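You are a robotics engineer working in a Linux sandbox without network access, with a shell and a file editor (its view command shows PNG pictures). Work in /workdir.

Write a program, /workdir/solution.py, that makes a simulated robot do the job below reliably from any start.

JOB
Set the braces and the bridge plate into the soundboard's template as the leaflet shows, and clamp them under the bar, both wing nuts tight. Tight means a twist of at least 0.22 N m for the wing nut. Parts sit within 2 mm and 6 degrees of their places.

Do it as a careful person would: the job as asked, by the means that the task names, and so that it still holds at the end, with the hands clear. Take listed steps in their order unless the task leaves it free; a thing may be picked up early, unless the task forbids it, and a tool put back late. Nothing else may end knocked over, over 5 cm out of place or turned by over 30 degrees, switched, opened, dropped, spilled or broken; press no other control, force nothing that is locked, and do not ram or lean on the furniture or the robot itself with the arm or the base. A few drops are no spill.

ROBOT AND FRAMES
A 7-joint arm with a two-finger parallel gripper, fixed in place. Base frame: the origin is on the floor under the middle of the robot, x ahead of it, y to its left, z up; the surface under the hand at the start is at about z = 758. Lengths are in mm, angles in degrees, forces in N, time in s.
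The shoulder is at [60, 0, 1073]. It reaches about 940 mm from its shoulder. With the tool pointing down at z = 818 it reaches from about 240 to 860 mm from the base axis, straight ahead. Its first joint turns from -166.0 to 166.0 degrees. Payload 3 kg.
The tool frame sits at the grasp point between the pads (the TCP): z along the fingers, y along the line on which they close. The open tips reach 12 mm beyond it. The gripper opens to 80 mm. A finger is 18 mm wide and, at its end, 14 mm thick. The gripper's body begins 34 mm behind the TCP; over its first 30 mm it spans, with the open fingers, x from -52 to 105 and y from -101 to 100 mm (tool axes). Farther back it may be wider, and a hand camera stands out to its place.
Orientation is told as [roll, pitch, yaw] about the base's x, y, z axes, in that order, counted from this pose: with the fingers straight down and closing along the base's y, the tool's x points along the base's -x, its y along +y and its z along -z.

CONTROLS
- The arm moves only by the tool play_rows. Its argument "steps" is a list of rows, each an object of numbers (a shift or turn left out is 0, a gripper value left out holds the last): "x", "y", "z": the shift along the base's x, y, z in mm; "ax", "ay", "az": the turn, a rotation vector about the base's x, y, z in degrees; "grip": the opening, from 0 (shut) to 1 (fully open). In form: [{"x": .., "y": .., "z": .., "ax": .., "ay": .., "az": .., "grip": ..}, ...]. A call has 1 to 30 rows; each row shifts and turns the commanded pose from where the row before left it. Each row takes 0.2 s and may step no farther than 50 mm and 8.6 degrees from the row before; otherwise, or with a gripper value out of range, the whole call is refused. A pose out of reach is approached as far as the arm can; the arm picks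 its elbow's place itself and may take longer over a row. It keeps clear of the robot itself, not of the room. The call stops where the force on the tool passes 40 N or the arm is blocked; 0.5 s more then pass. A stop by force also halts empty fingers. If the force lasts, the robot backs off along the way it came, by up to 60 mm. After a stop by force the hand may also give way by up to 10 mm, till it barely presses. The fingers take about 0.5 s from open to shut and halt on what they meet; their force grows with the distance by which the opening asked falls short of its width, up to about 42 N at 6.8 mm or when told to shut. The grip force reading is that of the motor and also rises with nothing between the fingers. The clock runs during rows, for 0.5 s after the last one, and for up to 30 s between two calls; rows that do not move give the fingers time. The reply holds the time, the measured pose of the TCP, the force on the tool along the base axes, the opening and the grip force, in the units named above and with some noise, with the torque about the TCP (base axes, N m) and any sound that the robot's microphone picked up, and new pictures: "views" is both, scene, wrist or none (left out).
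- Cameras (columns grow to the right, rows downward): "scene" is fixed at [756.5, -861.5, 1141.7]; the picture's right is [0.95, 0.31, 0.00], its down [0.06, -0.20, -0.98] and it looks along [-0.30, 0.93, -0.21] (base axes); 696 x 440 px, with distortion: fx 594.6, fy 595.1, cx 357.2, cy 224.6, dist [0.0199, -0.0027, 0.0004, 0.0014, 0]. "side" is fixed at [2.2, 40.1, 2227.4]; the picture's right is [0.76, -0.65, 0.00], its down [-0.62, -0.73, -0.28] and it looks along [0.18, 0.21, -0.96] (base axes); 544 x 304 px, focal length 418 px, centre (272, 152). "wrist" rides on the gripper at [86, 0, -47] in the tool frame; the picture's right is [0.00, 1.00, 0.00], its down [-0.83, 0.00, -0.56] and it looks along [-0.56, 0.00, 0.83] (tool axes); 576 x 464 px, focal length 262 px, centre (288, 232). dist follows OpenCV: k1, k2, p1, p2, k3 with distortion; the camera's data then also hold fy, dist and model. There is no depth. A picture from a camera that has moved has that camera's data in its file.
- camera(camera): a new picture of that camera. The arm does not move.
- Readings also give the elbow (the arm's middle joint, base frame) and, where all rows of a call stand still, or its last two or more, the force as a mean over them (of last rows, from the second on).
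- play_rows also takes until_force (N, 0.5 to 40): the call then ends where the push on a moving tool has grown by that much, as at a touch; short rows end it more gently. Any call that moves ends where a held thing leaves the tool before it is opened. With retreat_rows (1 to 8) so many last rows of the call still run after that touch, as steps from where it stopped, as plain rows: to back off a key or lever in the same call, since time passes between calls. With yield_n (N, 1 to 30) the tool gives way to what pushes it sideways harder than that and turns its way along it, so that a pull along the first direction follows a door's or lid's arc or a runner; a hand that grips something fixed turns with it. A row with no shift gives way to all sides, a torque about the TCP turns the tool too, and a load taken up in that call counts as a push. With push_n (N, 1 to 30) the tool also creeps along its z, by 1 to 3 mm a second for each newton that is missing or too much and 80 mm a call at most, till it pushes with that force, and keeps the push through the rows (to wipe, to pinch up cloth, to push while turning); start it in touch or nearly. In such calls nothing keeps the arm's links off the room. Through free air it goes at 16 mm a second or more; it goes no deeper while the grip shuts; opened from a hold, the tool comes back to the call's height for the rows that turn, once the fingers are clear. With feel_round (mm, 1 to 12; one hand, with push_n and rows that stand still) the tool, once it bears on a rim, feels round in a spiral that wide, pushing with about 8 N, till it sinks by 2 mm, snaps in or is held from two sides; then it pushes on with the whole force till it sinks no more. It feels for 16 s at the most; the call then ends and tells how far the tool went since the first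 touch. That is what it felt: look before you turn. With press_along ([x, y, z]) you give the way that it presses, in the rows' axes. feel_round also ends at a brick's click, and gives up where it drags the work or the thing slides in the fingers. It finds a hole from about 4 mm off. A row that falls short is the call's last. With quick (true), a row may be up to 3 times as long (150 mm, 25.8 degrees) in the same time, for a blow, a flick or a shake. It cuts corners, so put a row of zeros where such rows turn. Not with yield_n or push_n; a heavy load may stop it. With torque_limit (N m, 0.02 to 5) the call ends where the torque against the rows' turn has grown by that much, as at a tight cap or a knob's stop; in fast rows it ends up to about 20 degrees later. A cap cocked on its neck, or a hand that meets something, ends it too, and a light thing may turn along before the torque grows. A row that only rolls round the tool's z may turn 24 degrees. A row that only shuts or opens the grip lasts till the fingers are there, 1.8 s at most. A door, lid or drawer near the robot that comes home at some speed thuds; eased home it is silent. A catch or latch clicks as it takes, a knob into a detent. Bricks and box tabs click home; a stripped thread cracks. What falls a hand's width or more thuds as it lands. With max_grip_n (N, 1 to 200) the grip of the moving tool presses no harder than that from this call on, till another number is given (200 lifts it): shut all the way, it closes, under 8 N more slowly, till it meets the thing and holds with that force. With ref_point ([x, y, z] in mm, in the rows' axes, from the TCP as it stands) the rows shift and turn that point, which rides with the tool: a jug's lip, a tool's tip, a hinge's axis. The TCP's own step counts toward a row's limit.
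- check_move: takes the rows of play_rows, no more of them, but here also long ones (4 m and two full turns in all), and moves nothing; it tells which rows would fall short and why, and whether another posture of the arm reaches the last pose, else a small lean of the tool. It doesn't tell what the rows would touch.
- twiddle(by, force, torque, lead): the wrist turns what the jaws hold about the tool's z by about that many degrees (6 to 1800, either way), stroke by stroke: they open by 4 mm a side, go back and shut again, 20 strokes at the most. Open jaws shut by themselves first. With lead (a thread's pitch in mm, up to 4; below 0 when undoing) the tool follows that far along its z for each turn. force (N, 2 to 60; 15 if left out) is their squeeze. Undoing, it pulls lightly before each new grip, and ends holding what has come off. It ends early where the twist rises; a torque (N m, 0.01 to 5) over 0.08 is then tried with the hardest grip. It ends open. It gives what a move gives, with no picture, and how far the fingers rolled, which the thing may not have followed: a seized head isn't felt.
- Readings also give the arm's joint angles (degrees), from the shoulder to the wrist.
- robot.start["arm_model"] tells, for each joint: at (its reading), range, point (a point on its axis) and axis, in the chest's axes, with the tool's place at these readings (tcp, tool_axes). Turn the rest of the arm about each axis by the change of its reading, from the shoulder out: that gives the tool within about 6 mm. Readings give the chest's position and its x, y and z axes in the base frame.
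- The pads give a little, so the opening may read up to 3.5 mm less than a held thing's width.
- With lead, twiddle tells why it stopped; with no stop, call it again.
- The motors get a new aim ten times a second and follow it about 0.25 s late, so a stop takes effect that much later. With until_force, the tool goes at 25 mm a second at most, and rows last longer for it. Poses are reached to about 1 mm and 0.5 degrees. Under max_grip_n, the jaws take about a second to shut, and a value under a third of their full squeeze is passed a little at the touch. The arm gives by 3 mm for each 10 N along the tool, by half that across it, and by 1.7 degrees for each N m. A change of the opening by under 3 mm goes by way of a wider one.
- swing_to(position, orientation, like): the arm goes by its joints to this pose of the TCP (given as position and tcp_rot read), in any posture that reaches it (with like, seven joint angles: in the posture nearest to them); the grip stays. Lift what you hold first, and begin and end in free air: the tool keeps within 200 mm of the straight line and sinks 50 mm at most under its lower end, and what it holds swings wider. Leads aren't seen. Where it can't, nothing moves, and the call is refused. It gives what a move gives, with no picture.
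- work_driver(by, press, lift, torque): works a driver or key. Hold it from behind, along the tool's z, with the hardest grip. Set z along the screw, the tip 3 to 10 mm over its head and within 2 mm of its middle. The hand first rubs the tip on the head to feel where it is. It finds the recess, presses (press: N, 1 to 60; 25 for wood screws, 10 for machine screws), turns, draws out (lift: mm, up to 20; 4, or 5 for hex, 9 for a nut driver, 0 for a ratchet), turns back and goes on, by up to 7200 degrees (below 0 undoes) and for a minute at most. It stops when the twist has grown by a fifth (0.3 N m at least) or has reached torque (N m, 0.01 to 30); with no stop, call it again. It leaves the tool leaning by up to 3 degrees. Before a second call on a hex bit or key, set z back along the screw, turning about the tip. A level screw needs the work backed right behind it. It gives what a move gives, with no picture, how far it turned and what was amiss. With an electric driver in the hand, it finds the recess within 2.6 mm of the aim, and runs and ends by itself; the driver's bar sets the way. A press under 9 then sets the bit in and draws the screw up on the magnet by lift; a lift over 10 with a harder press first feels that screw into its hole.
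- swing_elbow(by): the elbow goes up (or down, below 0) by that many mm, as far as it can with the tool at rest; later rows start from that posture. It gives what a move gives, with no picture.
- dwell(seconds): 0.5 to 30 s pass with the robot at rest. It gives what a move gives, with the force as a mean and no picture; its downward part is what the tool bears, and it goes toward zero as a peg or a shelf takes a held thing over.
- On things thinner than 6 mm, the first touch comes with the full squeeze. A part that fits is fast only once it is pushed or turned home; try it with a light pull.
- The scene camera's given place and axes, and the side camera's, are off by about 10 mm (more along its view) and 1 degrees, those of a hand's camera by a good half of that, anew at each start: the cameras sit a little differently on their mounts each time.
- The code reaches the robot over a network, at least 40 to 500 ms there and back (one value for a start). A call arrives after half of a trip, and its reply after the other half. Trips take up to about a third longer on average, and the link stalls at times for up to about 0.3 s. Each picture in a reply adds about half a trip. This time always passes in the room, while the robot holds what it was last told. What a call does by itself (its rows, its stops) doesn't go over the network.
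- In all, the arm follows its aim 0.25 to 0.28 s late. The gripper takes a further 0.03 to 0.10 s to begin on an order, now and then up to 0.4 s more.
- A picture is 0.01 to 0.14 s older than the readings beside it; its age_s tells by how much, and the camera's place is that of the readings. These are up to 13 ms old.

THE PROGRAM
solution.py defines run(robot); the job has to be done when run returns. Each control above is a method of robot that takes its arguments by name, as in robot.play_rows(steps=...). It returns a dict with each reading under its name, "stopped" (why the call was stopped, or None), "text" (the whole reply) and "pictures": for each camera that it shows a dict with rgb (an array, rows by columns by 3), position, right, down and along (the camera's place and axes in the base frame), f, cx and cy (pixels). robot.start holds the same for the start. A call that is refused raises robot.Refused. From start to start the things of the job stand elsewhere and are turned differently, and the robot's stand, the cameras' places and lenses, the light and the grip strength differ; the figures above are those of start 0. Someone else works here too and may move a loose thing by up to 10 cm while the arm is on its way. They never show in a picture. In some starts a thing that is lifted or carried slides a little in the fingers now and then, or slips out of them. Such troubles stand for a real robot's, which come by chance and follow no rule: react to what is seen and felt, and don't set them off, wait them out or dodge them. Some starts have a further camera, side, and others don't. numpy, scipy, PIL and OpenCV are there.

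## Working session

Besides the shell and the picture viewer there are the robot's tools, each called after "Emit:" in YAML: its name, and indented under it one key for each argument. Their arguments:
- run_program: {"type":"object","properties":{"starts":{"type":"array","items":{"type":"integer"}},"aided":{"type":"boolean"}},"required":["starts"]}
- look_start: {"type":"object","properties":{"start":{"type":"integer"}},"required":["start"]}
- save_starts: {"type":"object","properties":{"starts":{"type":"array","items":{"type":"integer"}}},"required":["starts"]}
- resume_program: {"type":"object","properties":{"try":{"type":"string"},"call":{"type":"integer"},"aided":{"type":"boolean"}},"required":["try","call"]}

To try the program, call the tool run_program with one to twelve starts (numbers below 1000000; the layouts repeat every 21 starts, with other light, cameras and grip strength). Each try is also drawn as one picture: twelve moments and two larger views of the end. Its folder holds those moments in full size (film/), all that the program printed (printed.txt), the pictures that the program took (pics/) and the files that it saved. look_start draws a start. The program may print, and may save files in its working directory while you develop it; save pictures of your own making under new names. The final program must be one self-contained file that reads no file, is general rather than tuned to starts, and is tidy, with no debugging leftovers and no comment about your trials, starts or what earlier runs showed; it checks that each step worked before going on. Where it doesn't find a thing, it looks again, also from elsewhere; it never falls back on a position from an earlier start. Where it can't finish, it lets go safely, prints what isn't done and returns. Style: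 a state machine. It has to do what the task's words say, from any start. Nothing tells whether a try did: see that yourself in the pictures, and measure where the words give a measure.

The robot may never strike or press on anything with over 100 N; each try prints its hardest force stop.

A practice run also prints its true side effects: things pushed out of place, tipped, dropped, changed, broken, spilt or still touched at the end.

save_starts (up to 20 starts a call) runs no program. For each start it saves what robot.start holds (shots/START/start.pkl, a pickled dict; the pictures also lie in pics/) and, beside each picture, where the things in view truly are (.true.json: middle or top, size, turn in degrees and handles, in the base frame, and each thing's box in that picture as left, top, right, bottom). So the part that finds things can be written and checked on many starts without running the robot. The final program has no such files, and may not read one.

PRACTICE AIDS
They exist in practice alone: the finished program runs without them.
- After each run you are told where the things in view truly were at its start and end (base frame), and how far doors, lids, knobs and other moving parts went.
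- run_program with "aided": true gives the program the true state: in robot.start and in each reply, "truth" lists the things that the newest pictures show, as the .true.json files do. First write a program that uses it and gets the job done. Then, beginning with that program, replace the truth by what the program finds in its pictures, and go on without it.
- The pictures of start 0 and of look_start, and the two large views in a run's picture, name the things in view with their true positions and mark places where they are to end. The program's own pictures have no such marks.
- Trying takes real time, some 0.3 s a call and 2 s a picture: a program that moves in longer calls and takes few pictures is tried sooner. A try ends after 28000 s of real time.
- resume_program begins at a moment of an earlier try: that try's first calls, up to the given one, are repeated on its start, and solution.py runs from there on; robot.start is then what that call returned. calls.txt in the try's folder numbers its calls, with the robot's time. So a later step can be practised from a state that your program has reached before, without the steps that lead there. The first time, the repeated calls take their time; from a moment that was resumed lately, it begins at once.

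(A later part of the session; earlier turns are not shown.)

View /workdir/dev/m_wrist_0.png

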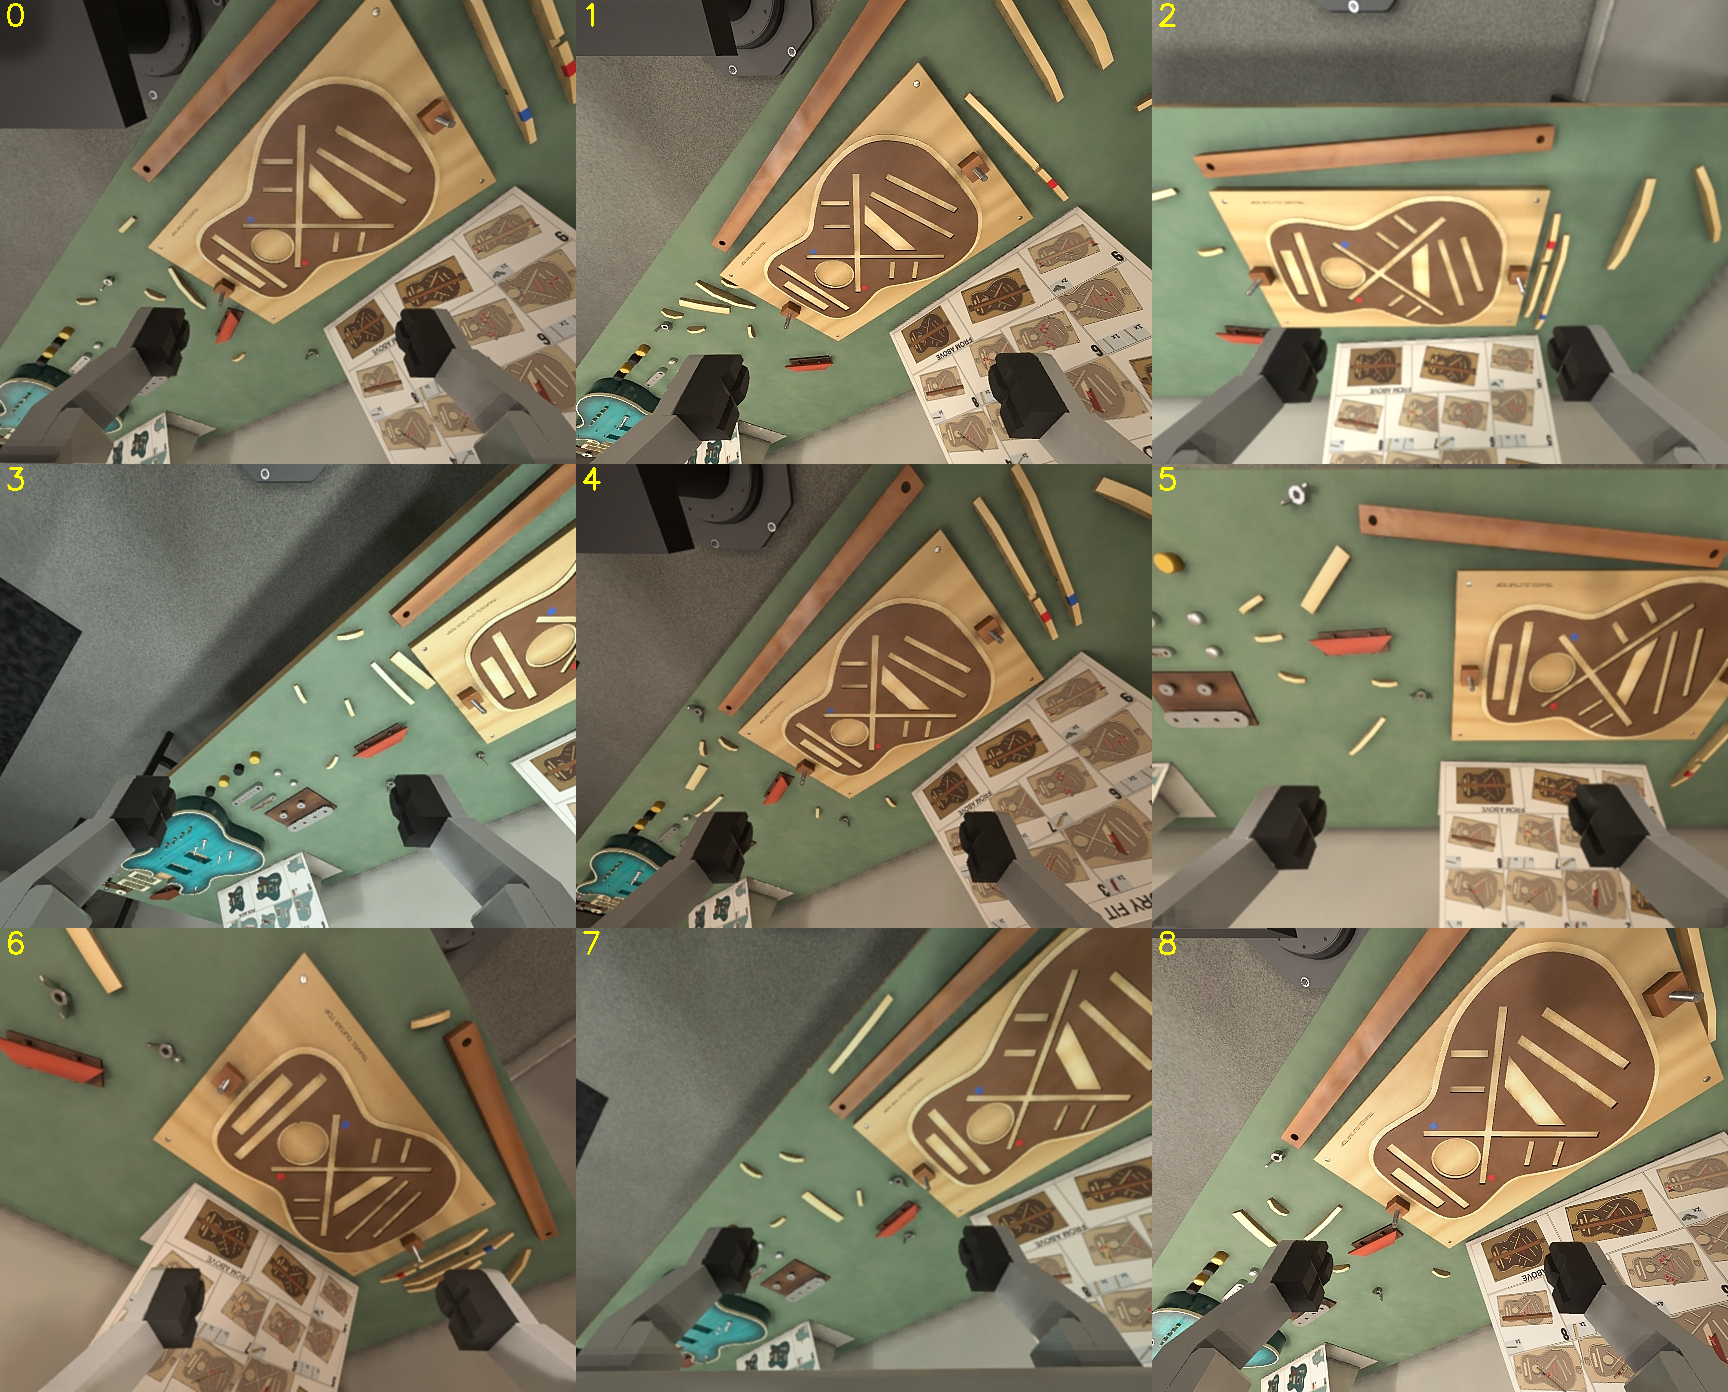

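View /workdir/dev/m_scene_0.png

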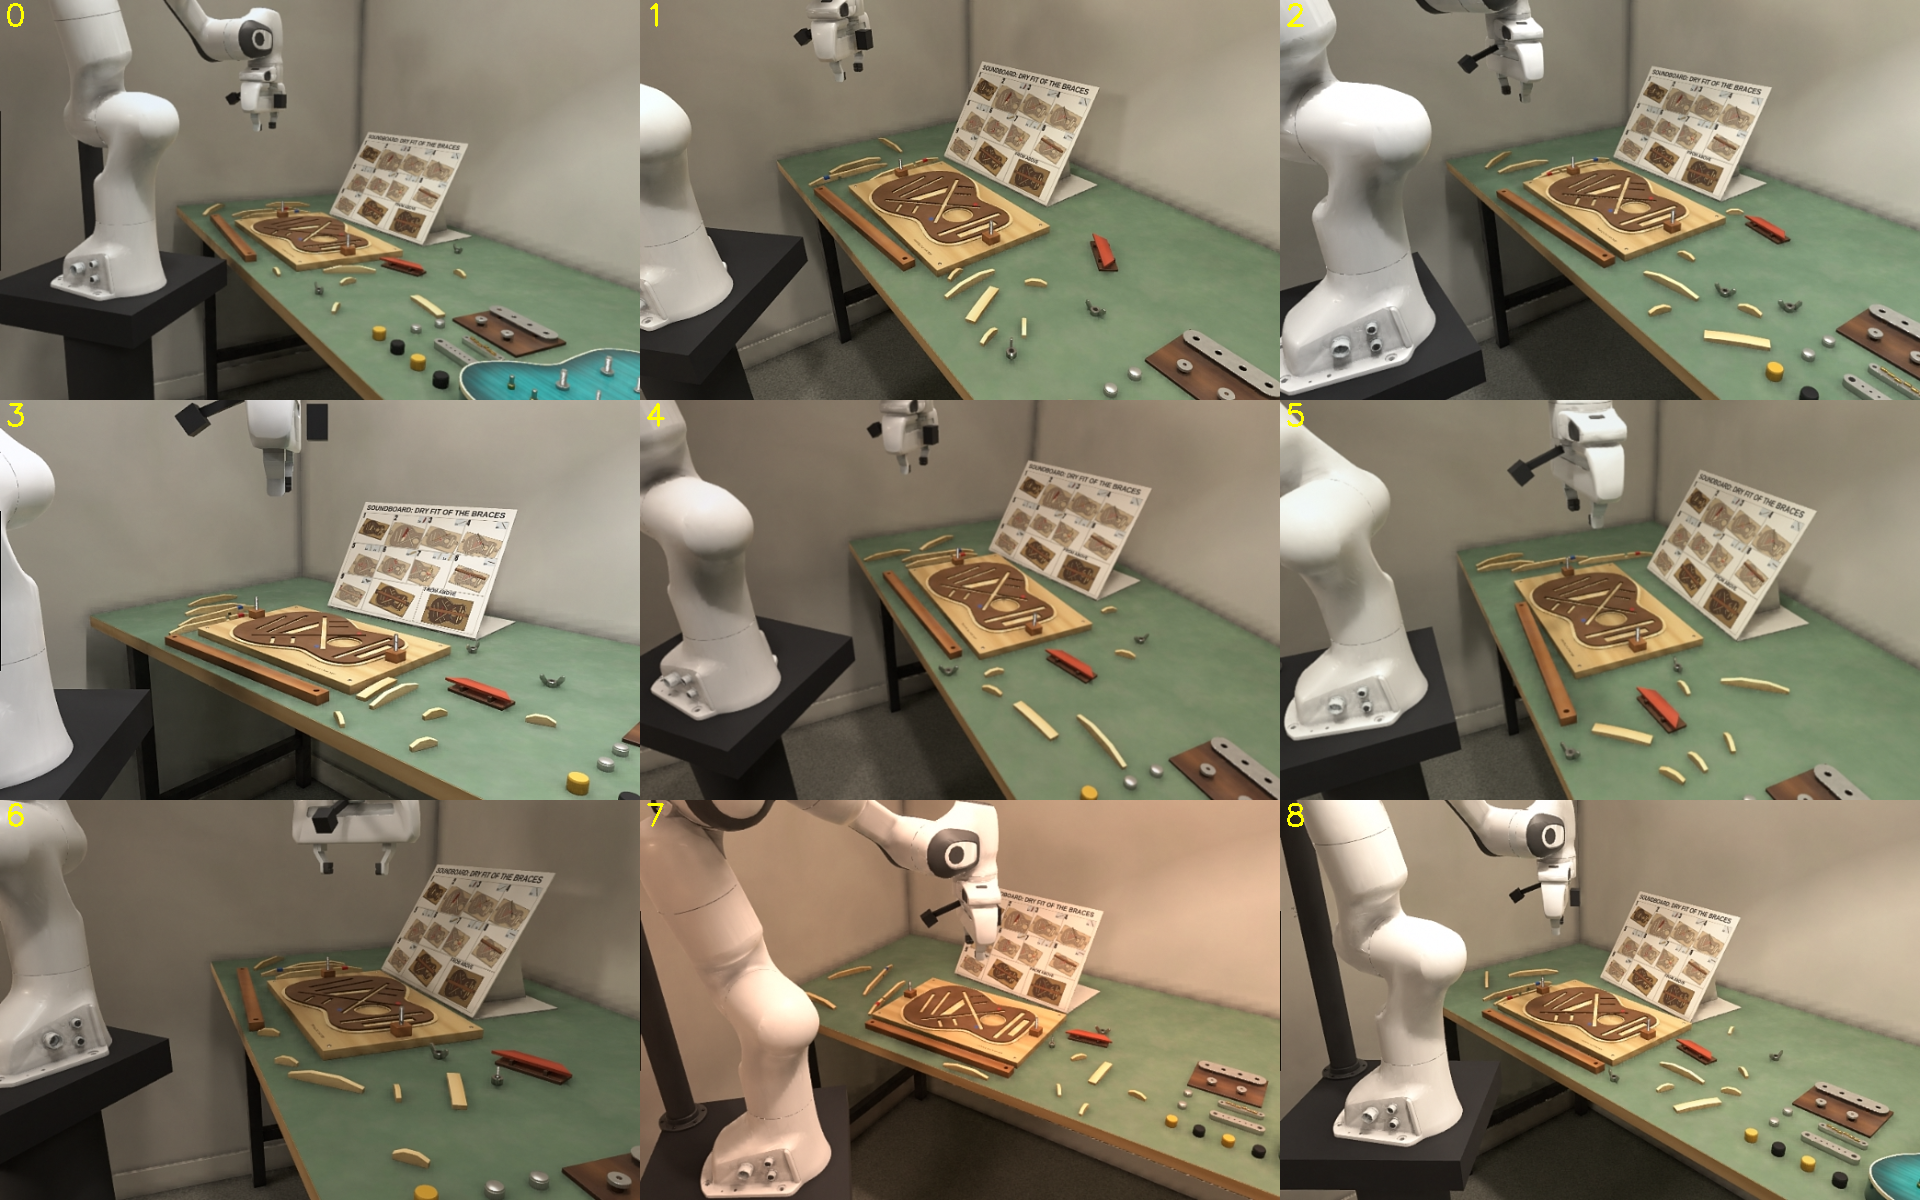

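View /workdir/dev/m_side_0.png

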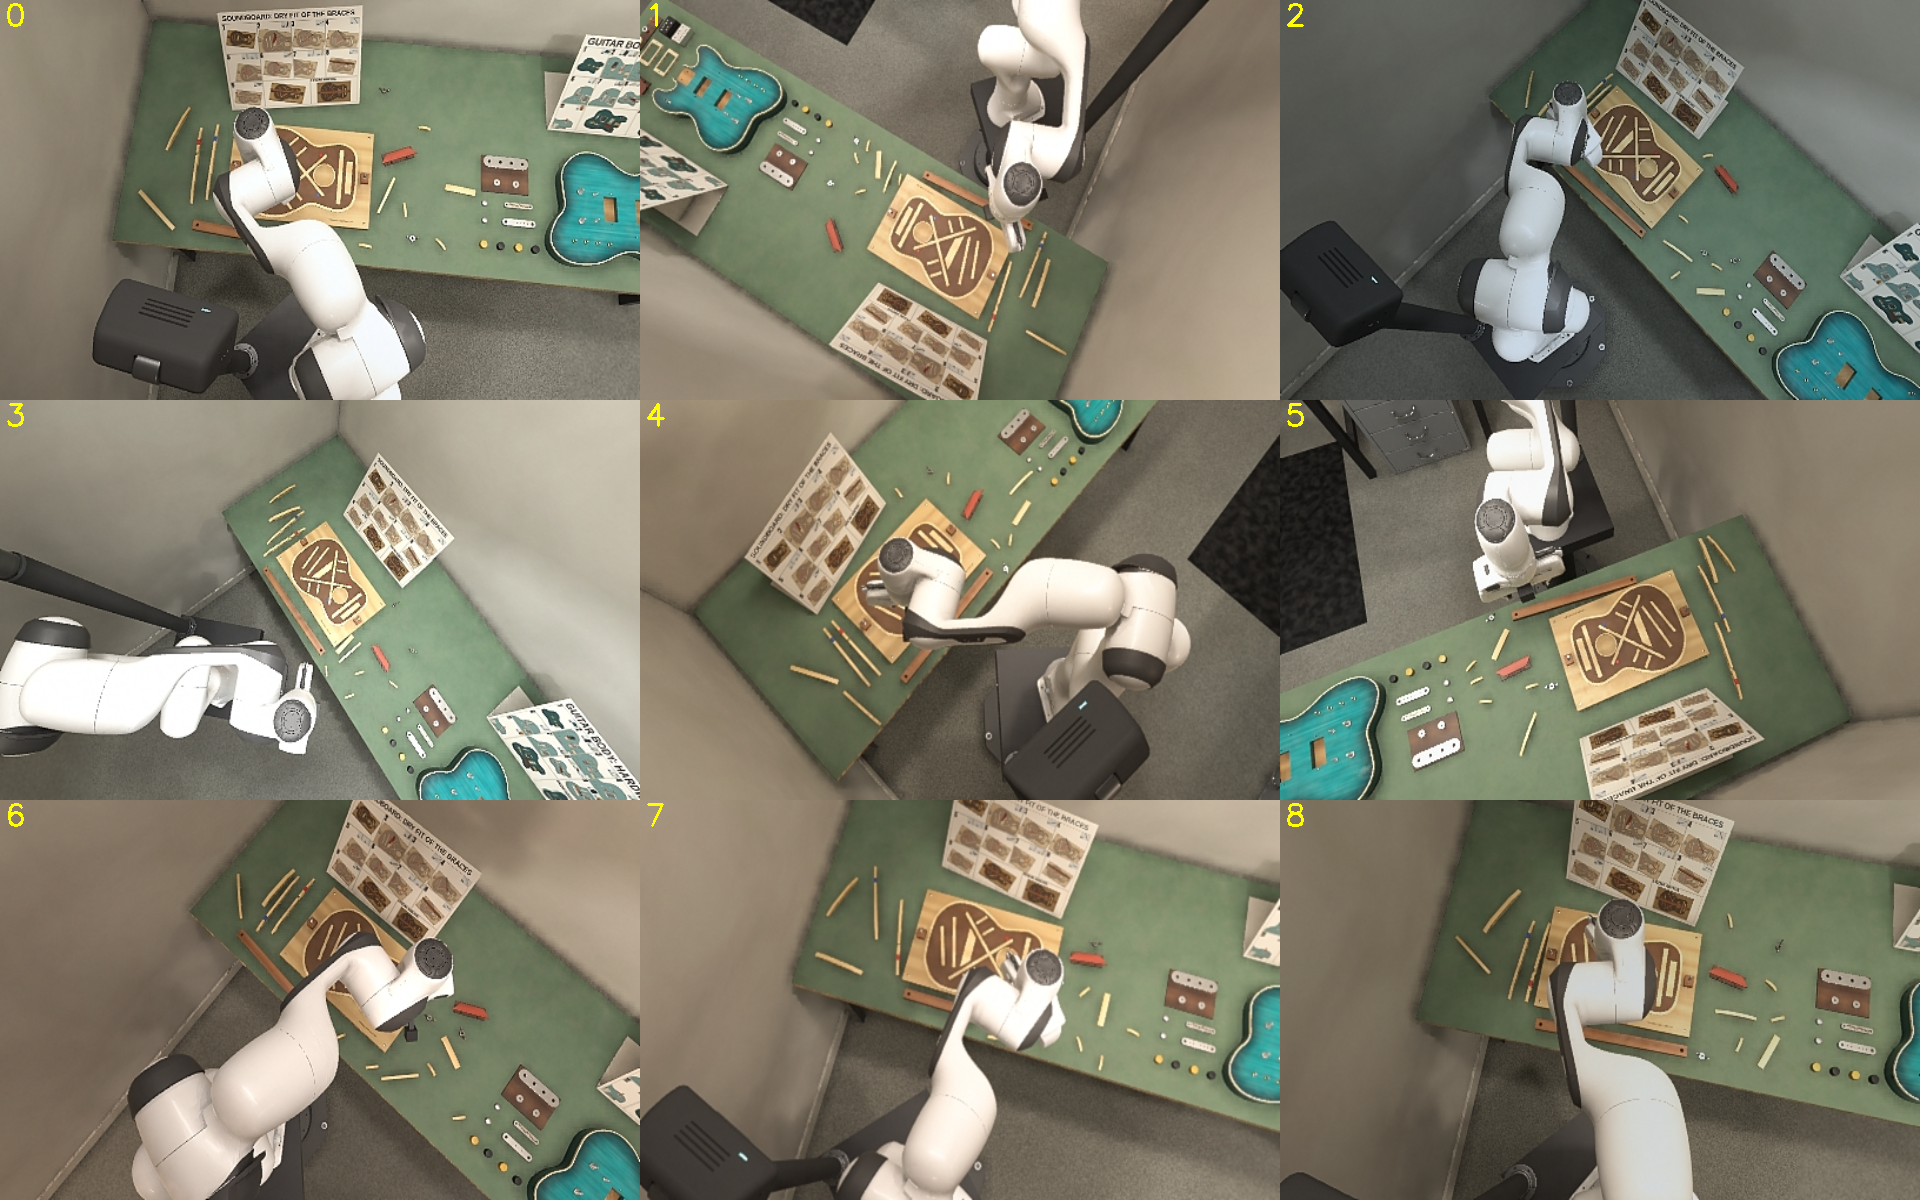

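```bash
cd /workdir; cat > dev/lay.py <<'E'
import json,pickle,numpy as np
for s in range(21):
    d=pickle.load(open(f'shots/{s}/start.pkl','rb'))
    w=d['pictures']['wrist']
    print(s,np.round(w['position']-np.array(d['position']),1),np.round(w['along'],3),np.round(w['right'],3))
for s in range(21):
    t=json.load(open(f'shots/{s}/pics/000_scene.true.json'))['things']
    print(s,len(t))
    print('   ','; '.join(f"{x['name'][:8]} {x['centre'][0]:.0f},{x['centre'][1]:.0f},{x['centre'][2]:.0f} y{x['yaw']:.0f}" + (f" t{x['tilt']}" if x['tilt'] else '') for x in t))
E
python3 dev/lay.py
```

```text
0 [-86.1  -0.5  47.1] [ 0.563  0.001 -0.827] [-0.  1.  0.]
1 [-86.3   0.3  47.3] [ 0.563  0.    -0.827] [-0.001  1.    -0.   ]
2 [-85.9  -0.6  47.1] [ 0.563  0.    -0.827] [-0.001  1.    -0.   ]
3 [-86.1   0.8  47.1] [ 0.562  0.    -0.827] [-0.001  1.    -0.   ]
4 [-85.9  -0.4  47.4] [ 0.563 -0.    -0.826] [-0.     1.    -0.001]
5 [-84.7   0.1  47.2] [ 0.563  0.001 -0.826] [-0.     1.     0.001]
6 [-86.3   1.   47.2] [ 0.561  0.001 -0.828] [-0.001  1.     0.   ]
7 [-85.1  -0.7  47.3] [ 0.561 -0.001 -0.828] [ 0.001  1.    -0.001]
8 [-86.1   0.4  47.3] [ 0.563 -0.001 -0.826] [ 0.001  1.    -0.   ]
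9 [-85.6  -0.8  47.1] [ 0.562  0.001 -0.827] [-0.002  1.     0.   ]
10 [-85.    0.1  47.2] [ 0.561  0.001 -0.828] [-0.001  1.     0.001]
11 [-85.8   0.9  47.1] [ 0.562 -0.    -0.827] [ 0.  1. -0.]
12 [-85.2   0.6  47.5] [ 0.562 -0.001 -0.827] [ 0.001  1.    -0.   ]
13 [-85.5  -1.1  47.3] [ 0.563  0.002 -0.827] [-0.001  1.     0.002]
14 [-85.1   0.4  47.3] [ 0.563 -0.001 -0.826] [ 0.001  1.    -0.001]
15 [-85.1  -0.6  47.2] [ 0.562  0.001 -0.828] [-0.001  1.     0.001]
16 [-85.3   0.5  47.2] [ 0.562 -0.001 -0.827] [ 0.     1.    -0.002]
17 [-86.6   0.1  47.3] [ 0.562 -0.    -0.827] [ 0.  1. -0.]
18 [-85.1   0.4  47.5] [ 0.562 -0.001 -0.828] [0.001 1.    0.   ]
19 [-86.2  -0.9  47.2] [ 0.562  0.    -0.827] [-0.  1.  0.]
20 [-86.5  -0.4  47.2] [ 0.562 -0.002 -0.827] [ 0.002  1.    -0.001]
0 14
    red-mark 50,692,748 y46; blue-mar 96,667,748 y44; wide sho -124,664,748 y97; long ton 70,820,748 y24; short to 456,236,748 y22; finger b 688,307,746 y-51; finger b 491,25,746 y92; finger b 309,169,746 y-50; finger b 472,167,746 y54; flat nec 647,97,744 y-51; bridge p 565,300,756 y66; clamp ba 80,389,749 y-49; wing nut 434,92,750 y133; wing nut 668,483,750 y128
1 14
    red-mark 273,600,748 y52; blue-mar 130,540,748 y-133; wide sho 121,602,748 y-129; long ton 163,776,748 y137; short to 552,115,748 y53; finger b 519,136,746 y66; finger b 606,-13,746 y64; finger b 670,135,746 y0; finger b 659,17,746 y94; flat nec 584,62,744 y-106; bridge p 795,252,756 y8; clamp ba 262,284,749 y140; wing nut 771,76,750 y143; wing nut 645,-42,750 y-83
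2 14
    red-mark 641,417,748 y179; blue-mar 678,443,748 y0; wide sho 552,532,748 y-179; long ton 516,632,748 y38; short to 499,-169,748 y-79; finger b 591,-113,746 y98; finger b 558,-298,746 y-74; finger b 437,-214,746 y167; finger b 821,-32,746 y143; flat nec 486,-334,744 y-48; bridge p 808,-135,756 y-8; clamp ba 434,166,749 y-85; wing nut 561,-241,750 y110; wing nut 617,-330,750 y140
3 14
    red-mark 192,593,748 y43; blue-mar 185,660,748 y51; wide sho 166,721,748 y33; long ton 138,816,748 y45; short to 556,190,748 y47; finger b 468,105,746 y104; finger b 576,32,746 y-154; finger b 607,121,746 y-155; finger b 751,102,746 y154; flat nec 531,217,744 y-127; bridge p 691,193,756 y41; clamp ba 286,314,749 y-43; wing nut 732,410,750 y38; wing nut 819,241,750 y-17
4 14
    red-mark 187,668,748 y44; blue-mar 162,698,748 y41; wide sho 115,797,748 y72; long ton 15,644,748 y-129; short to 701,92,748 y-48; finger b 727,352,746 y174; finger b 681,531,746 y-144; finger b 504,146,746 y-13; finger b 493,198,746 y41; flat nec 594,100,744 y-37; bridge p 629,272,756 y59; clamp ba 245,369,749 y-43; wing nut 756,418,750 y-138; wing nut 409,169,750 y18
5 15
    red-mark 702,397,748 y-7; blue-mar 515,440,748 y0; wide sho 394,480,748 y-5; long ton 390,534,748 y13; short to 668,-264,748 y140; finger b 540,-362,746 y-109; finger b 473,-375,746 y95; finger b 426,-382,746 y-61; finger b 550,-216,746 y-95; flat nec 398,-276,744 y-43; bridge p 481,-253,756 y3; clamp ba 348,0,749 y85; wing nut 572,-158,750 y81; wing nut 308,-283,750 y118; bridge p 481,-253,747 y-87
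6 16
    red-mark 670,-154,748 y-43; blue-mar 682,-102,748 y137; wide sho 734,-107,748 y-47; long ton 717,30,748 y-178; short to 126,-457,748 y-90; finger b 254,-277,746 y-74; finger b 160,-372,746 y91; finger b 138,-559,746 y-153; finger b 1,-626,746 y-90; flat nec 181,-627,744 y-160; bridge p 297,-708,756 y-19; clamp ba 430,-106,749 y40; wing nut 285,-572,750 y61; wing nut 233,-670,750 y-171; bridge p 297,-708,747 y-109; leaflet 698,-495,873 y-134
7 14
    red-mark 293,635,748 y-121; blue-mar 276,766,748 y64; wide sho 89,657,748 y-51; long ton 189,836,748 y23; short to 435,207,748 y138; finger b 780,38,746 y125; finger b 648,17,746 y-135; finger b 715,206,746 y7; finger b 621,92,746 y74; flat nec 739,135,744 y42; bridge p 775,283,756 y52; clamp ba 382,325,749 y-45; wing nut 823,309,750 y-35; wing nut 672,275,750 y68
8 16
    red-mark 172,613,748 y-140; blue-mar 135,646,748 y39; wide sho 158,801,748 y-164; long ton 20,741,748 y102; short to 564,168,748 y135; finger b 698,172,746 y-79; finger b 714,383,746 y-115; finger b 656,92,746 y-23; finger b 524,103,746 y-152; flat nec 581,42,744 y20; bridge p 609,260,756 y34; clamp ba 233,322,749 y-44; wing nut 786,240,750 y26; wing nut 418,139,750 y124; leaflet 574,655,873 y-55; bridge p 609,260,747 y-56
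9 14
    red-mark 183,468,748 y-130; blue-mar 145,488,748 y47; wide sho 167,582,748 y46; long ton 36,514,748 y38; short to 621,82,748 y54; finger b 525,62,746 y-178; finger b 708,324,746 y6; finger b 625,175,746 y26; finger b 579,-84,746 y137; flat nec 732,14,744 y-131; bridge p 752,161,756 y55; clamp ba 325,158,749 y-42; wing nut 784,-49,750 y158; wing nut 621,-132,750 y-61
10 14
    red-mark 219,539,748 y42; blue-mar 115,646,748 y42; wide sho 217,650,748 y68; long ton 63,720,748 y176; short to 853,304,748 y159; finger b 530,113,746 y-26; finger b 818,250,746 y124; finger b 631,69,746 y46; finger b 683,134,746 y2; flat nec 729,-34,744 y158; bridge p 692,208,756 y52; clamp ba 319,235,749 y-44; wing nut 570,63,750 y-43; wing nut 619,167,750 y41
11 14
    red-mark 654,464,748 y-178; blue-mar 686,404,748 y-12; wide sho 511,329,748 y19; long ton 511,553,748 y-11; short to 538,-235,748 y-40; finger b 548,-346,746 y-98; finger b 423,-304,746 y69; finger b 802,-131,746 y68; finger b 490,-313,746 y166; flat nec 467,-364,744 y-8; bridge p 690,-265,756 y0; clamp ba 427,57,749 y-91; wing nut 829,-280,750 y-143; wing nut 459,-231,750 y104
12 15
    red-mark 132,551,748 y41; blue-mar 177,662,748 y45; wide sho 10,609,748 y-94; long ton 127,777,748 y101; short to 529,153,748 y42; finger b 454,82,746 y52; finger b 735,225,746 y94; finger b 538,20,746 y-157; finger b 781,114,746 y130; flat nec 545,106,744 y28; bridge p 639,214,756 y50; clamp ba 279,263,749 y-46; wing nut 575,-24,750 y-93; wing nut 696,305,750 y45; bridge p 639,214,747 y-40
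13 16
    red-mark 236,618,748 y43; blue-mar 195,649,748 y45; wide sho 138,672,748 y47; long ton 85,780,748 y-169; short to 562,44,748 y126; finger b 621,271,746 y-75; finger b 787,417,746 y-116; finger b 793,162,746 y109; finger b 633,170,746 y-51; flat nec 631,81,744 y170; bridge p 691,290,756 y51; clamp ba 287,345,749 y-45; wing nut 739,96,750 y-55; wing nut 479,142,750 y65; tone kno 732,-60,749 y-45; tailpiec 785,-14,746 y-45
14 14
    red-mark 219,713,748 y48; blue-mar 195,733,748 y46; wide sho 46,768,748 y14; long ton 270,714,748 y42; short to 472,200,748 y-53; finger b 557,283,746 y-150; finger b 678,108,746 y130; finger b 804,255,746 y112; finger b 597,284,746 y43; flat nec 766,386,744 y112; bridge p 693,298,756 y17; clamp ba 250,429,749 y-47; wing nut 645,387,750 y14; wing nut 763,170,750 y91
15 16
    red-mark 176,727,748 y-117; blue-mar -88,776,748 y-129; wide sho -23,624,748 y147; long ton 81,833,748 y-156; short to 504,221,748 y152; finger b 525,87,746 y103; finger b 603,405,746 y140; finger b 352,169,746 y61; finger b 551,134,746 y-65; flat nec 440,128,744 y-47; bridge p 601,291,756 y61; clamp ba 219,221,749 y134; wing nut 646,184,750 y-142; wing nut 638,66,750 y103; leaflet 498,654,873 y-43; bridge p 601,291,747 y-29
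16 16
    red-mark 302,627,748 y59; blue-mar 182,598,748 y40; wide sho 266,744,748 y-136; long ton 133,767,748 y-167; short to 690,128,748 y-57; finger b 712,-27,746 y-124; finger b 679,269,746 y87; finger b 601,212,746 y-99; finger b 657,62,746 y-33; flat nec 549,65,744 y111; bridge p 730,180,756 y46; clamp ba 286,239,749 y-45; wing nut 818,80,750 y-106; wing nut 817,185,750 y170; tone kno 732,-131,749 y-45; tailpiec 785,-85,746 y-45
17 15
    red-mark 152,618,748 y45; blue-mar 131,688,748 y-133; wide sho 76,693,748 y46; long ton 70,797,748 y-124; short to 476,212,748 y42; finger b 561,152,746 y130; finger b 699,366,746 y33; finger b 636,373,746 y152; finger b 659,180,746 y-92; flat nec 732,128,744 y47; bridge p 677,270,756 y54; clamp ba 260,363,749 y-42; wing nut 579,214,750 y2; wing nut 490,150,750 y131; bridge p 677,270,747 y-36
18 16
    red-mark 574,378,748 y4; blue-mar 561,432,748 y5; wide sho 553,522,748 y-148; long ton 543,622,748 y-179; short to 494,-197,748 y8; finger b 383,-162,746 y-90; finger b 405,-237,746 y160; finger b 388,-57,746 y83; finger b 591,-233,746 y85; flat nec 561,-333,744 y166; bridge p 675,-213,756 y9; clamp ba 391,263,749 y90; wing nut 797,-113,750 y60; wing nut 376,12,750 y-2; bridge p 675,-213,747 y-81; tone kno 425,-460,749 y-90
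19 15
    red-mark 239,629,748 y-135; blue-mar 274,707,748 y42; wide sho 147,789,748 y12; long ton 68,657,748 y-47; short to 600,181,748 y34; finger b 596,105,746 y-18; finger b 645,83,746 y-97; finger b 855,284,746 y-57; finger b 653,-57,746 y2; flat nec 711,8,744 y-68; bridge p 713,229,756 y51; clamp ba 260,345,749 y-51; wing nut 818,150,750 y-109; wing nut 497,138,750 y179; bridge p 713,229,747 y-39
20 14
    red-mark -8,817,748 y52; blue-mar 188,750,748 y46; wide sho 43,737,748 y-118; long ton 166,690,748 y-133; short to 692,428,748 y152; finger b 569,281,746 y-165; finger b 752,324,746 y-152; finger b 616,279,746 y-144; finger b 746,245,746 y-5; flat nec 637,195,744 y-31; bridge p 641,349,756 y51; clamp ba 274,398,749 y141; wing nut 501,319,750 y23; wing nut 514,205,750 y-129
```

View /workdir/dev/m_wrist_1.png

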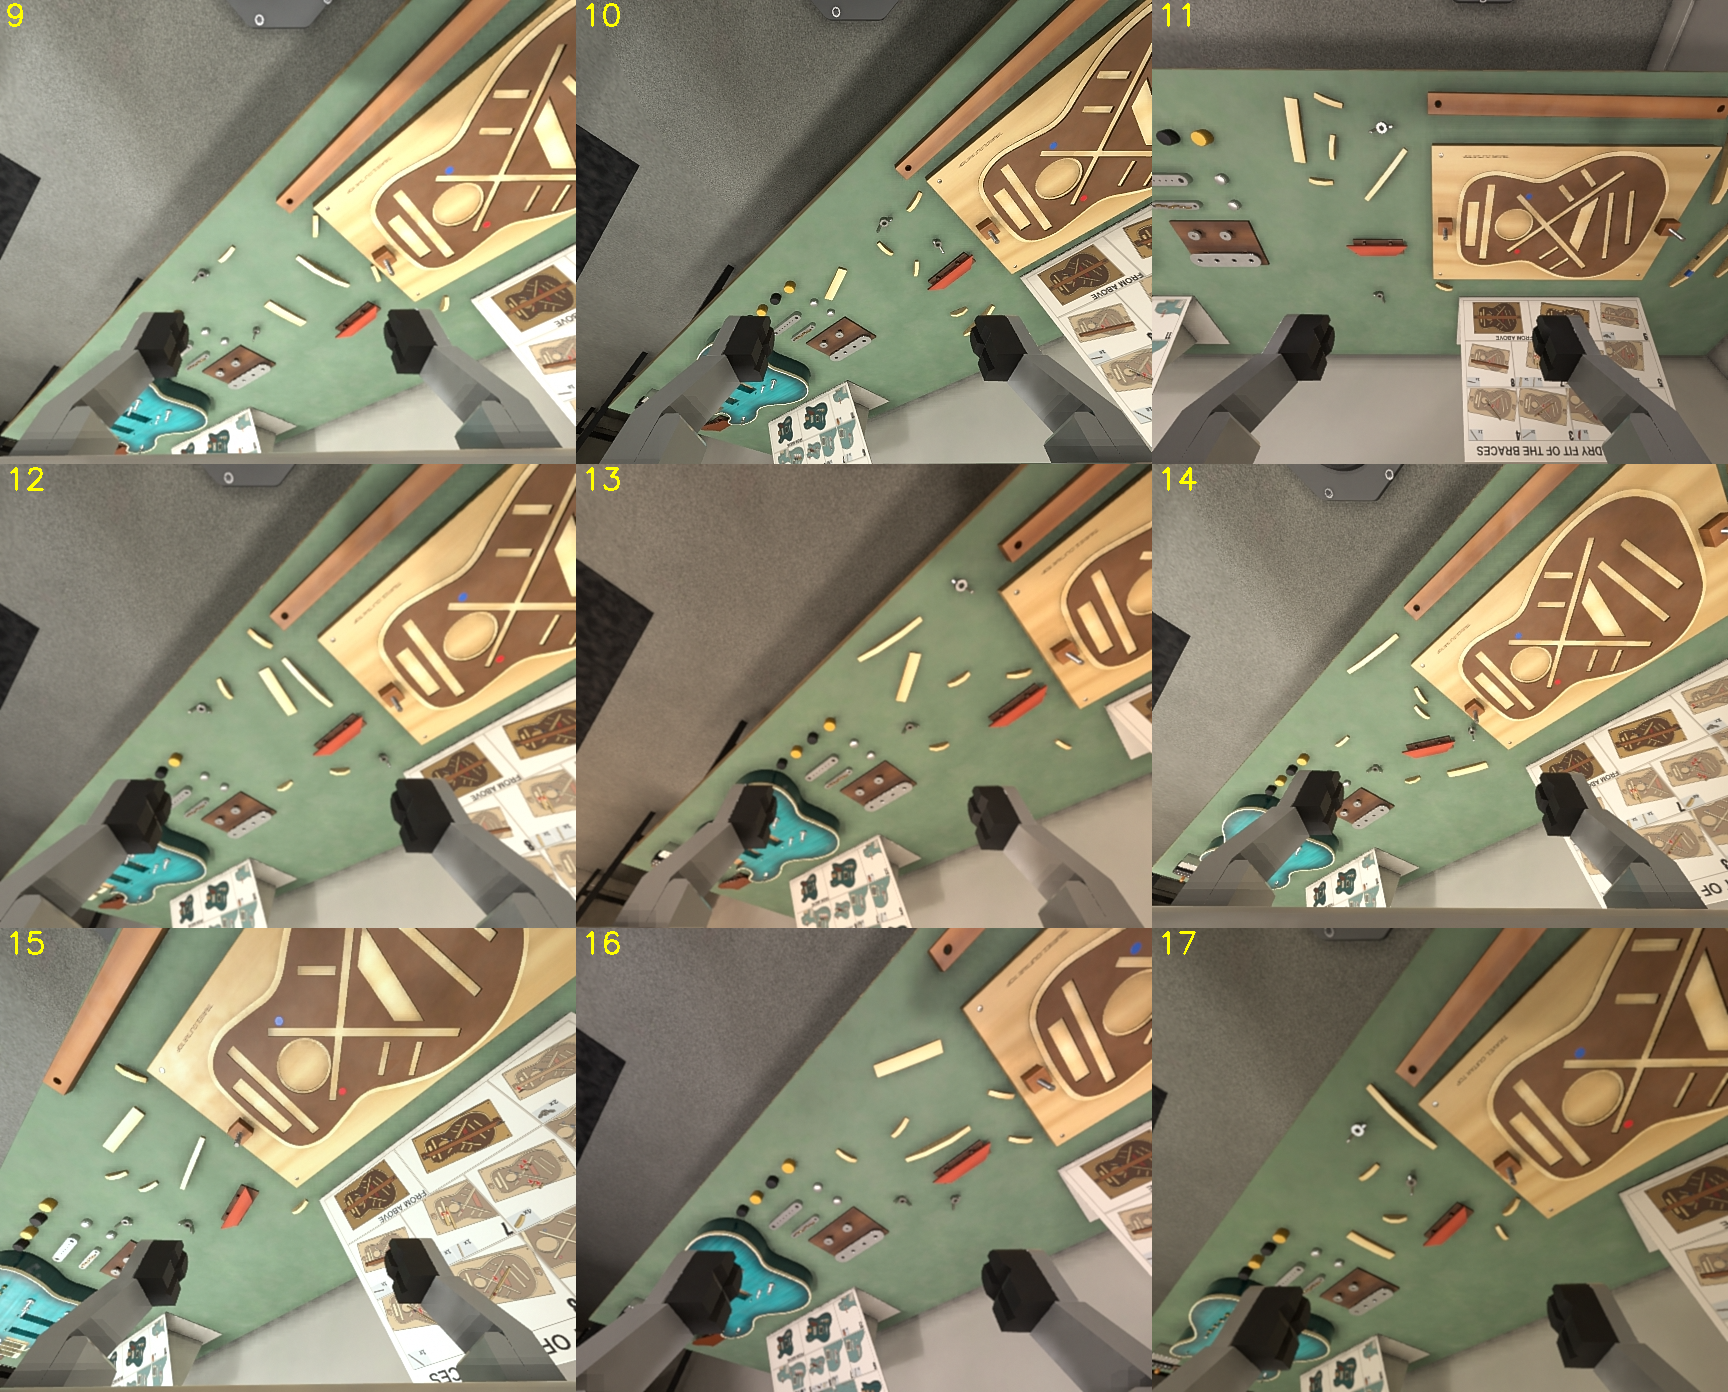

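View /workdir/runs/003_start1/pics/000_wrist.png

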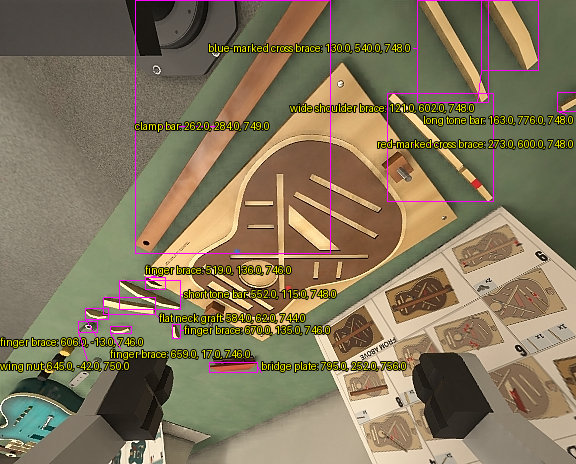

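```bash
cd /workdir; python3 - <<'E'
import json
for s in (6,8,15):
    for t in json.load(open(f'shots/{s}/pics/000_scene.true.json'))['things']:
        if 'leaf' in t['name'] or 'bridge' in t['name']: print(s,t)
import glob,collections
c=collections.Counter()
for f in glob.glob('shots/*/pics/*.true.json'):
    for t in json.load(open(f))['things']:
        c[(t['name'],tuple(t['size']),tuple(t['foot_top_z']),tuple(sorted(t.keys())))]+=1
for k,v in c.items(): print(k[:3],v,[x for x in k[3] if x not in('box','centre','size','yaw','tilt','name','foot_top_z')])
E
cat > dev/base.py <<'E'
import numpy as np, cv2, pickle, json, os, time
from scipy.spatial.transform import Rotation as Rot
R0=np.diag([-1.,1,-1])
def rot_of(rpy): return Rot.from_euler('xyz',rpy,degrees=True).as_matrix()@R0
def rpy_of(R): return Rot.from_matrix(R@R0).as_euler('xyz',degrees=True)
class Arm:
    def __init__(s,robot):
        s.r=robot; s.last=robot.start; s.p=np.array(robot.start['position'],float); s.R=rot_of(robot.start['tcp_rot']); s.log=[]
    def rows(s,p,R,step=45,ang=8,n=None):
        d=np.array(p,float)-s.p; rv=Rot.from_matrix(R@s.R.T).as_rotvec(degrees=True)
        n=n or max(1,int(np.ceil(max(np.linalg.norm(d)/step,np.linalg.norm(rv)/ang))))
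        return [dict(zip(('x','y','z','ax','ay','az'),map(float,np.r_[d,rv]/n)))for _ in range(n)]
    def go(s,p,rpy=None,grip=None,step=45,ang=8,hold=0,**k):
        R=s.R if rpy is None else rot_of(rpy)
        rows=s.rows(p,R,step,ang)+[{} for _ in range(hold)]
        rows=[r if r else {'x':0.} for r in rows]
        if grip is not None: rows[0]['grip']=grip
        for i in range(0,len(rows),30):
            s.last=s.r.play_rows(steps=rows[i:i+30],**k)
            if s.last['stopped']: break
        if s.last['stopped']:
            print('STOP',s.last['stopped']); s.p=np.array(s.last['position'],float); s.R=rot_of(s.last['tcp_rot'])
        else: s.p=np.array(p,float); s.R=R
        return s.last
    def snap(s,name,cam='wrist'):
        r=s.r.camera(camera=cam); s.log.append((name,r)); pickle.dump(s.log,open('log.pkl','wb')); return r
E
cat dev/base.py > solution.py; cat >> solution.py <<'E'
def run(robot):
    print(os.getcwd(), os.path.exists('/workdir/dev'))
    a=Arm(robot)
    print([ (t['name'],t['centre']) for t in robot.start.get('truth',[])])
    c=np.array([574,655,873.]); yaw=35.
    u=np.array([np.cos(np.radians(yaw)),np.sin(np.radians(yaw)),0]); v=np.array([-u[1],u[0],0])
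    for k,(back,lat,z) in enumerate([(230,0,1010),(150,70,1030),(150,-70,1030),(190,70,940),(190,-70,940),(210,0,870)]):
        p=c-u*back+v*lat; p[2]=z
        rpy=rpy_of(Rot.from_euler('z',yaw,degrees=True).as_matrix()@rot_of([0,-15,0]))
        r=a.go(p,rpy)
        print(r['text'])
        r=a.snap('leaf')
    print(r['text'], r.keys())
E
```

```text
6 {'name': 'bridge plate', 'centre': [297.0, -708.0, 756.0], 'size': [24.0, 120.0, 5.0], 'yaw': -19.0, 'tilt': 0, 'foot_top_z': [754.0, 759.0], 'box': [534, 275, 622, 305]}
6 {'name': 'bridge plate rest', 'centre': [297.0, -708.0, 747.0], 'size': [100.0, 36.0, 14.0], 'yaw': -109.0, 'tilt': 0, 'foot_top_z': [740.0, 754.0], 'box': [538, 283, 622, 314]}
6 {'name': 'leaflet', 'centre': [698.0, -495.0, 873.0], 'size': [420.0, 193.0, 265.0], 'yaw': -134.0, 'tilt': 0, 'foot_top_z': [740.0, 1005.0], 'box': [414, 70, 607, 243]}
8 {'name': 'bridge plate', 'centre': [609.0, 260.0, 756.0], 'size': [24.0, 120.0, 5.0], 'yaw': 34.0, 'tilt': 0, 'foot_top_z': [754.0, 759.0], 'box': [431, 263, 469, 287]}
8 {'name': 'leaflet', 'centre': [574.0, 655.0, 873.0], 'size': [420.0, 193.0, 265.0], 'yaw': -55.0, 'tilt': 0, 'foot_top_z': [740.0, 1005.0], 'box': [348, 100, 502, 246]}
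8 {'name': 'bridge plate rest', 'centre': [609.0, 260.0, 747.0], 'size': [100.0, 36.0, 14.0], 'yaw': -56.0, 'tilt': 0, 'foot_top_z': [740.0, 754.0], 'box': [431, 269, 475, 292]}
15 {'name': 'bridge plate', 'centre': [601.0, 291.0, 756.0], 'size': [24.0, 120.0, 5.0], 'yaw': 61.0, 'tilt': 0, 'foot_top_z': [754.0, 759.0], 'box': [460, 273, 509, 315]}
15 {'name': 'leaflet', 'centre': [498.0, 654.0, 873.0], 'size': [420.0, 193.0, 265.0], 'yaw': -43.0, 'tilt': 0, 'foot_top_z': [740.0, 1005.0], 'box': [421, 54, 604, 250]}
15 {'name': 'bridge plate rest', 'centre': [601.0, 291.0, 747.0], 'size': [100.0, 36.0, 14.0], 'yaw': -29.0, 'tilt': 0, 'foot_top_z': [740.0, 754.0], 'box': [460, 280, 516, 319]}
('red-marked cross brace', (230.0, 8.0, 16.0), (740.0, 756.0)) 13 []
('blue-marked cross brace', (230.0, 8.0, 16.0), (740.0, 756.0)) 15 []
('wide shoulder brace', (160.0, 12.0, 16.0), (740.0, 756.0)) 16 []
('long tone bar', (150.0, 8.0, 16.0), (740.0, 756.0)) 18 []
('short tone bar', (118.0, 8.0, 16.0), (740.0, 756.0)) 60 []
('finger brace', (40.0, 7.0, 13.0), (740.0, 753.0)) 178 []
('flat neck graft', (96.0, 18.0, 9.0), (740.0, 749.0)) 60 []
('bridge plate', (24.0, 120.0, 5.0), (754.0, 759.0)) 63 []
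('clamp bar', (434.0, 28.0, 18.0), (740.0, 758.0)) 63 []
('wing nut', (39.0, 16.0, 20.0), (740.0, 760.0)) 84 []
('red-marked cross brace', (230.0, 8.0, 16.0), (740.0, 756.0)) 50 []
('blue-marked cross brace', (230.0, 8.0, 16.0), (740.0, 756.0)) 48 []
('wide shoulder brace', (160.0, 12.0, 16.0), (740.0, 756.0)) 47 []
('long tone bar', (150.0, 8.0, 16.0), (740.0, 756.0)) 45 []
('finger brace', (40.0, 7.0, 13.0), (740.0, 753.0)) 74 []
('wing nut', (39.0, 16.0, 20.0), (740.0, 760.0)) 42 []
('leaflet', (420.0, 193.0, 265.0), (740.0, 1005.0)) 9 []
('bridge plate rest', (100.0, 36.0, 14.0), (740.0, 754.0)) 24 []
('flat neck graft', (96.0, 18.0, 9.0), (740.0, 749.0)) 3 []
('tone knob', (22.0, 22.0, 17.0), (740.0, 757.0)) 5 []
('tailpiece cap nut', (18.0, 18.0, 12.0), (740.0, 752.0)) 4 []
('tone knob', (22.0, 22.0, 17.0), (740.0, 757.0)) 4 []
('tailpiece cap nut', (18.0, 18.0, 12.0), (740.0, 752.0)) 2 []
('short tone bar', (118.0, 8.0, 16.0), (740.0, 756.0)) 3 []
```

Emit:
run_program:
  starts: [8]
  aided: true

```text
start 8: the program ran to its end; ended at 11 s after 12 calls; force stops 0; side effects: none; picture: runs/004_start8/film.png
truly, at the start (base frame, mm): red-marked cross brace middle [172.0, 613.0, 748.0], turned -140.0 degrees; blue-marked cross brace middle [135.0, 646.0, 748.0], turned 39.0 degrees; wide shoulder brace middle [158.0, 801.0, 748.0], turned -164.0 degrees; long tone bar middle [20.0, 741.0, 748.0], turned 102.0 degrees; short tone bar middle [564.0, 168.0, 748.0], turned 135.0 degrees; finger brace middle [698.0, 172.0, 746.0], turned -79.0 degrees; finger brace middle [714.0, 383.0, 746.0], turned -115.0 degrees; finger brace middle [656.0, 92.0, 746.0], turned -23.0 degrees; finger brace middle [524.0, 103.0, 746.0], turned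 -152.0 degrees; flat neck graft middle [581.0, 42.0, 744.0], turned 20.0 degrees; bridge plate middle [609.0, 260.0, 756.0], turned 34.0 degrees; clamp bar middle [233.0, 322.0, 749.0], turned -44.0 degrees; wing nut middle [786.0, 240.0, 750.0], turned 26.0 degrees; wing nut middle [418.0, 139.0, 750.0], turned 124.0 degrees; leaflet middle [574.0, 655.0, 873.0], turned -55.0 degrees; bridge plate rest middle [609.0, 260.0, 747.0], turned -56.0 degrees
truly, at the end (base frame, mm): red-marked cross brace middle [172.0, 613.0, 748.0], turned -140.0 degrees; blue-marked cross brace middle [135.0, 646.0, 748.0], turned 39.0 degrees; wide shoulder brace middle [158.0, 801.0, 748.0], turned -164.0 degrees; long tone bar middle [20.0, 741.0, 748.0], turned 102.0 degrees; short tone bar middle [564.0, 168.0, 748.0], turned 135.0 degrees; finger brace middle [698.0, 172.0, 746.0], turned -79.0 degrees; finger brace middle [714.0, 383.0, 746.0], turned -115.0 degrees; finger brace middle [656.0, 92.0, 746.0], turned -23.0 degrees; finger brace middle [524.0, 103.0, 746.0], turned -152.0 degrees; flat neck graft middle [581.0, 42.0, 744.0], turned 20.0 degrees; bridge plate middle [609.0, 260.0, 756.0], turned 34.0 degrees; clamp bar middle [233.0, 322.0, 749.0], turned -44.0 degrees; wing nut middle [786.0, 240.0, 750.0], turned 26.0 degrees; wing nut middle [418.0, 139.0, 750.0], turned 124.0 degrees; leaflet middle [574.0, 655.0, 873.0], turned -55.0 degrees; bridge plate rest middle [609.0, 260.0, 747.0], turned -56.0 degrees
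 35.2]
contact_force: [-0.8, 0.0, 0.4]
torque: [-0.03, -0.04, -0.05]
finger_gap: 80.0
grip_force: 0.0
joint angles: [57.3, 9.4, 1.8, 120.0, -10.6, 37.4, 31.6]
elbow: [129.6, 113.4, 1371.1]
joints allow a turn about the tool's z of: [90.0, -240.0]
chest position: [-0.2, -0.0, 1072.8]
chest axes: [[1.0, 0.0, 0.0], [0.0, 1.0, 0.0], [0.0, 0.0, 1.0]]
clock: 3.3
position: [410.5, 627.1, 1031.8]
tcp_rot: [-0.2, -15.0, 35.0]
contact_force: [0.7, 0.6, 0.3]
torque: [0.03, 0.0, 0.0]
finger_gap: 80.0
grip_force: 0.1
joint angles: [59.3, 25.2, 3.2, 93.4, -11.1, 48.7, 33.5]
elbow: [159.7, 179.9, 1322.5]
joints allow a turn about the tool's z of: [90.0, -260.0]
chest position: [-0.2, -0.0, 1072.8]
chest axes: [[1.0, 0.0, 0.0], [0.0, 1.0, 0.0], [0.0, 0.0, 1.0]]
clock: 5.1
position: [492.7, 513.6, 1030.7]
tcp_rot: [0.1, -15.1, 35.0]
contact_force: [-0.4, 0.3, 0.2]
torque: [-0.01, -0.05, -0.01]
finger_gap: 80.0
grip_force: 0.1
joint angles: [48.8, 16.5, 1.8, 107.1, -6.7, 42.0, 19.9]
elbow: [167.4, 128.9, 1351.4]
joints allow a turn about the tool's z of: [130.0, -240.0]
chest position: [-0.3, -0.0, 1072.8]
chest axes: [[1.0, -0.0001, 0.0001], [0.0001, 1.0, -0.0001], [-0.0001, 0.0001, 1.0]]
clock: 7.0
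position: [379.2, 603.0, 939.6]
tcp_rot: [-0.2, -15.2, 34.8]
contact_force: [0.1, -0.1, -0.7]
torque: [-0.01, 0.03, 0.02]
finger_gap: 80.0
grip_force: 0.1
joint angles: [62.3, 25.8, 0.7, 106.9, -13.4, 34.6, 38.3]
elbow: [154.7, 191.8, 1322.9]
joints allow a turn about the tool's z of: [120.0, -270.0]
chest position: [-0.2, -0.0, 1072.8]
chest axes: [[1.0, 0.0, 0.0], [0.0, 1.0, 0.0], [0.0, 0.0, 1.0]]
clock: 8.8
position: [457.6, 488.4, 939.5]
tcp_rot: [0.1, -15.2, 35.0]
contact_force: [0.6, 0.6, 0.5]
torque: [-0.02, -0.02, -0.02]
finger_gap: 80.0
grip_force: 0.1
joint angles: [50.6, 17.8, 0.5, 120.3, -9.2, 27.6, 23.7]
elbow: [171.4, 134.4, 1347.5]
joints allow a turn about the tool's z of: [140.0, -260.0]
chest position: [-0.2, -0.0, 1072.8]
chest axes: [[1.0, 0.0, 0.0], [0.0, 1.0, 0.0], [0.0, 0.0, 1.0]]
clock: 10.3
position: [401.3, 534.3, 869.0]
tcp_rot: [-0.2, -15.2, 34.9]
contact_force: [-0.6, -0.1, 0.0]
torque: [0.04, -0.01, 0.02]
finger_gap: 80.0
grip_force: 0.1
joint angles: [58.6, 26.5, -1.3, 118.9, -14.9, 21.3, 36.0]
elbow: [174.6, 182.9, 1318.3]
joints allow a turn about the tool's z of: [130.0, -270.0]
chest position: [-0.2, -0.0, 1072.8]
chest axes: [[1.0, 0.0, 0.0], [0.0, 1.0, 0.0], [0.0, 0.0, 1.0]]
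taken dict_keys(['stopped', 'text', 'taken', 'truth', 'pictures'])
```

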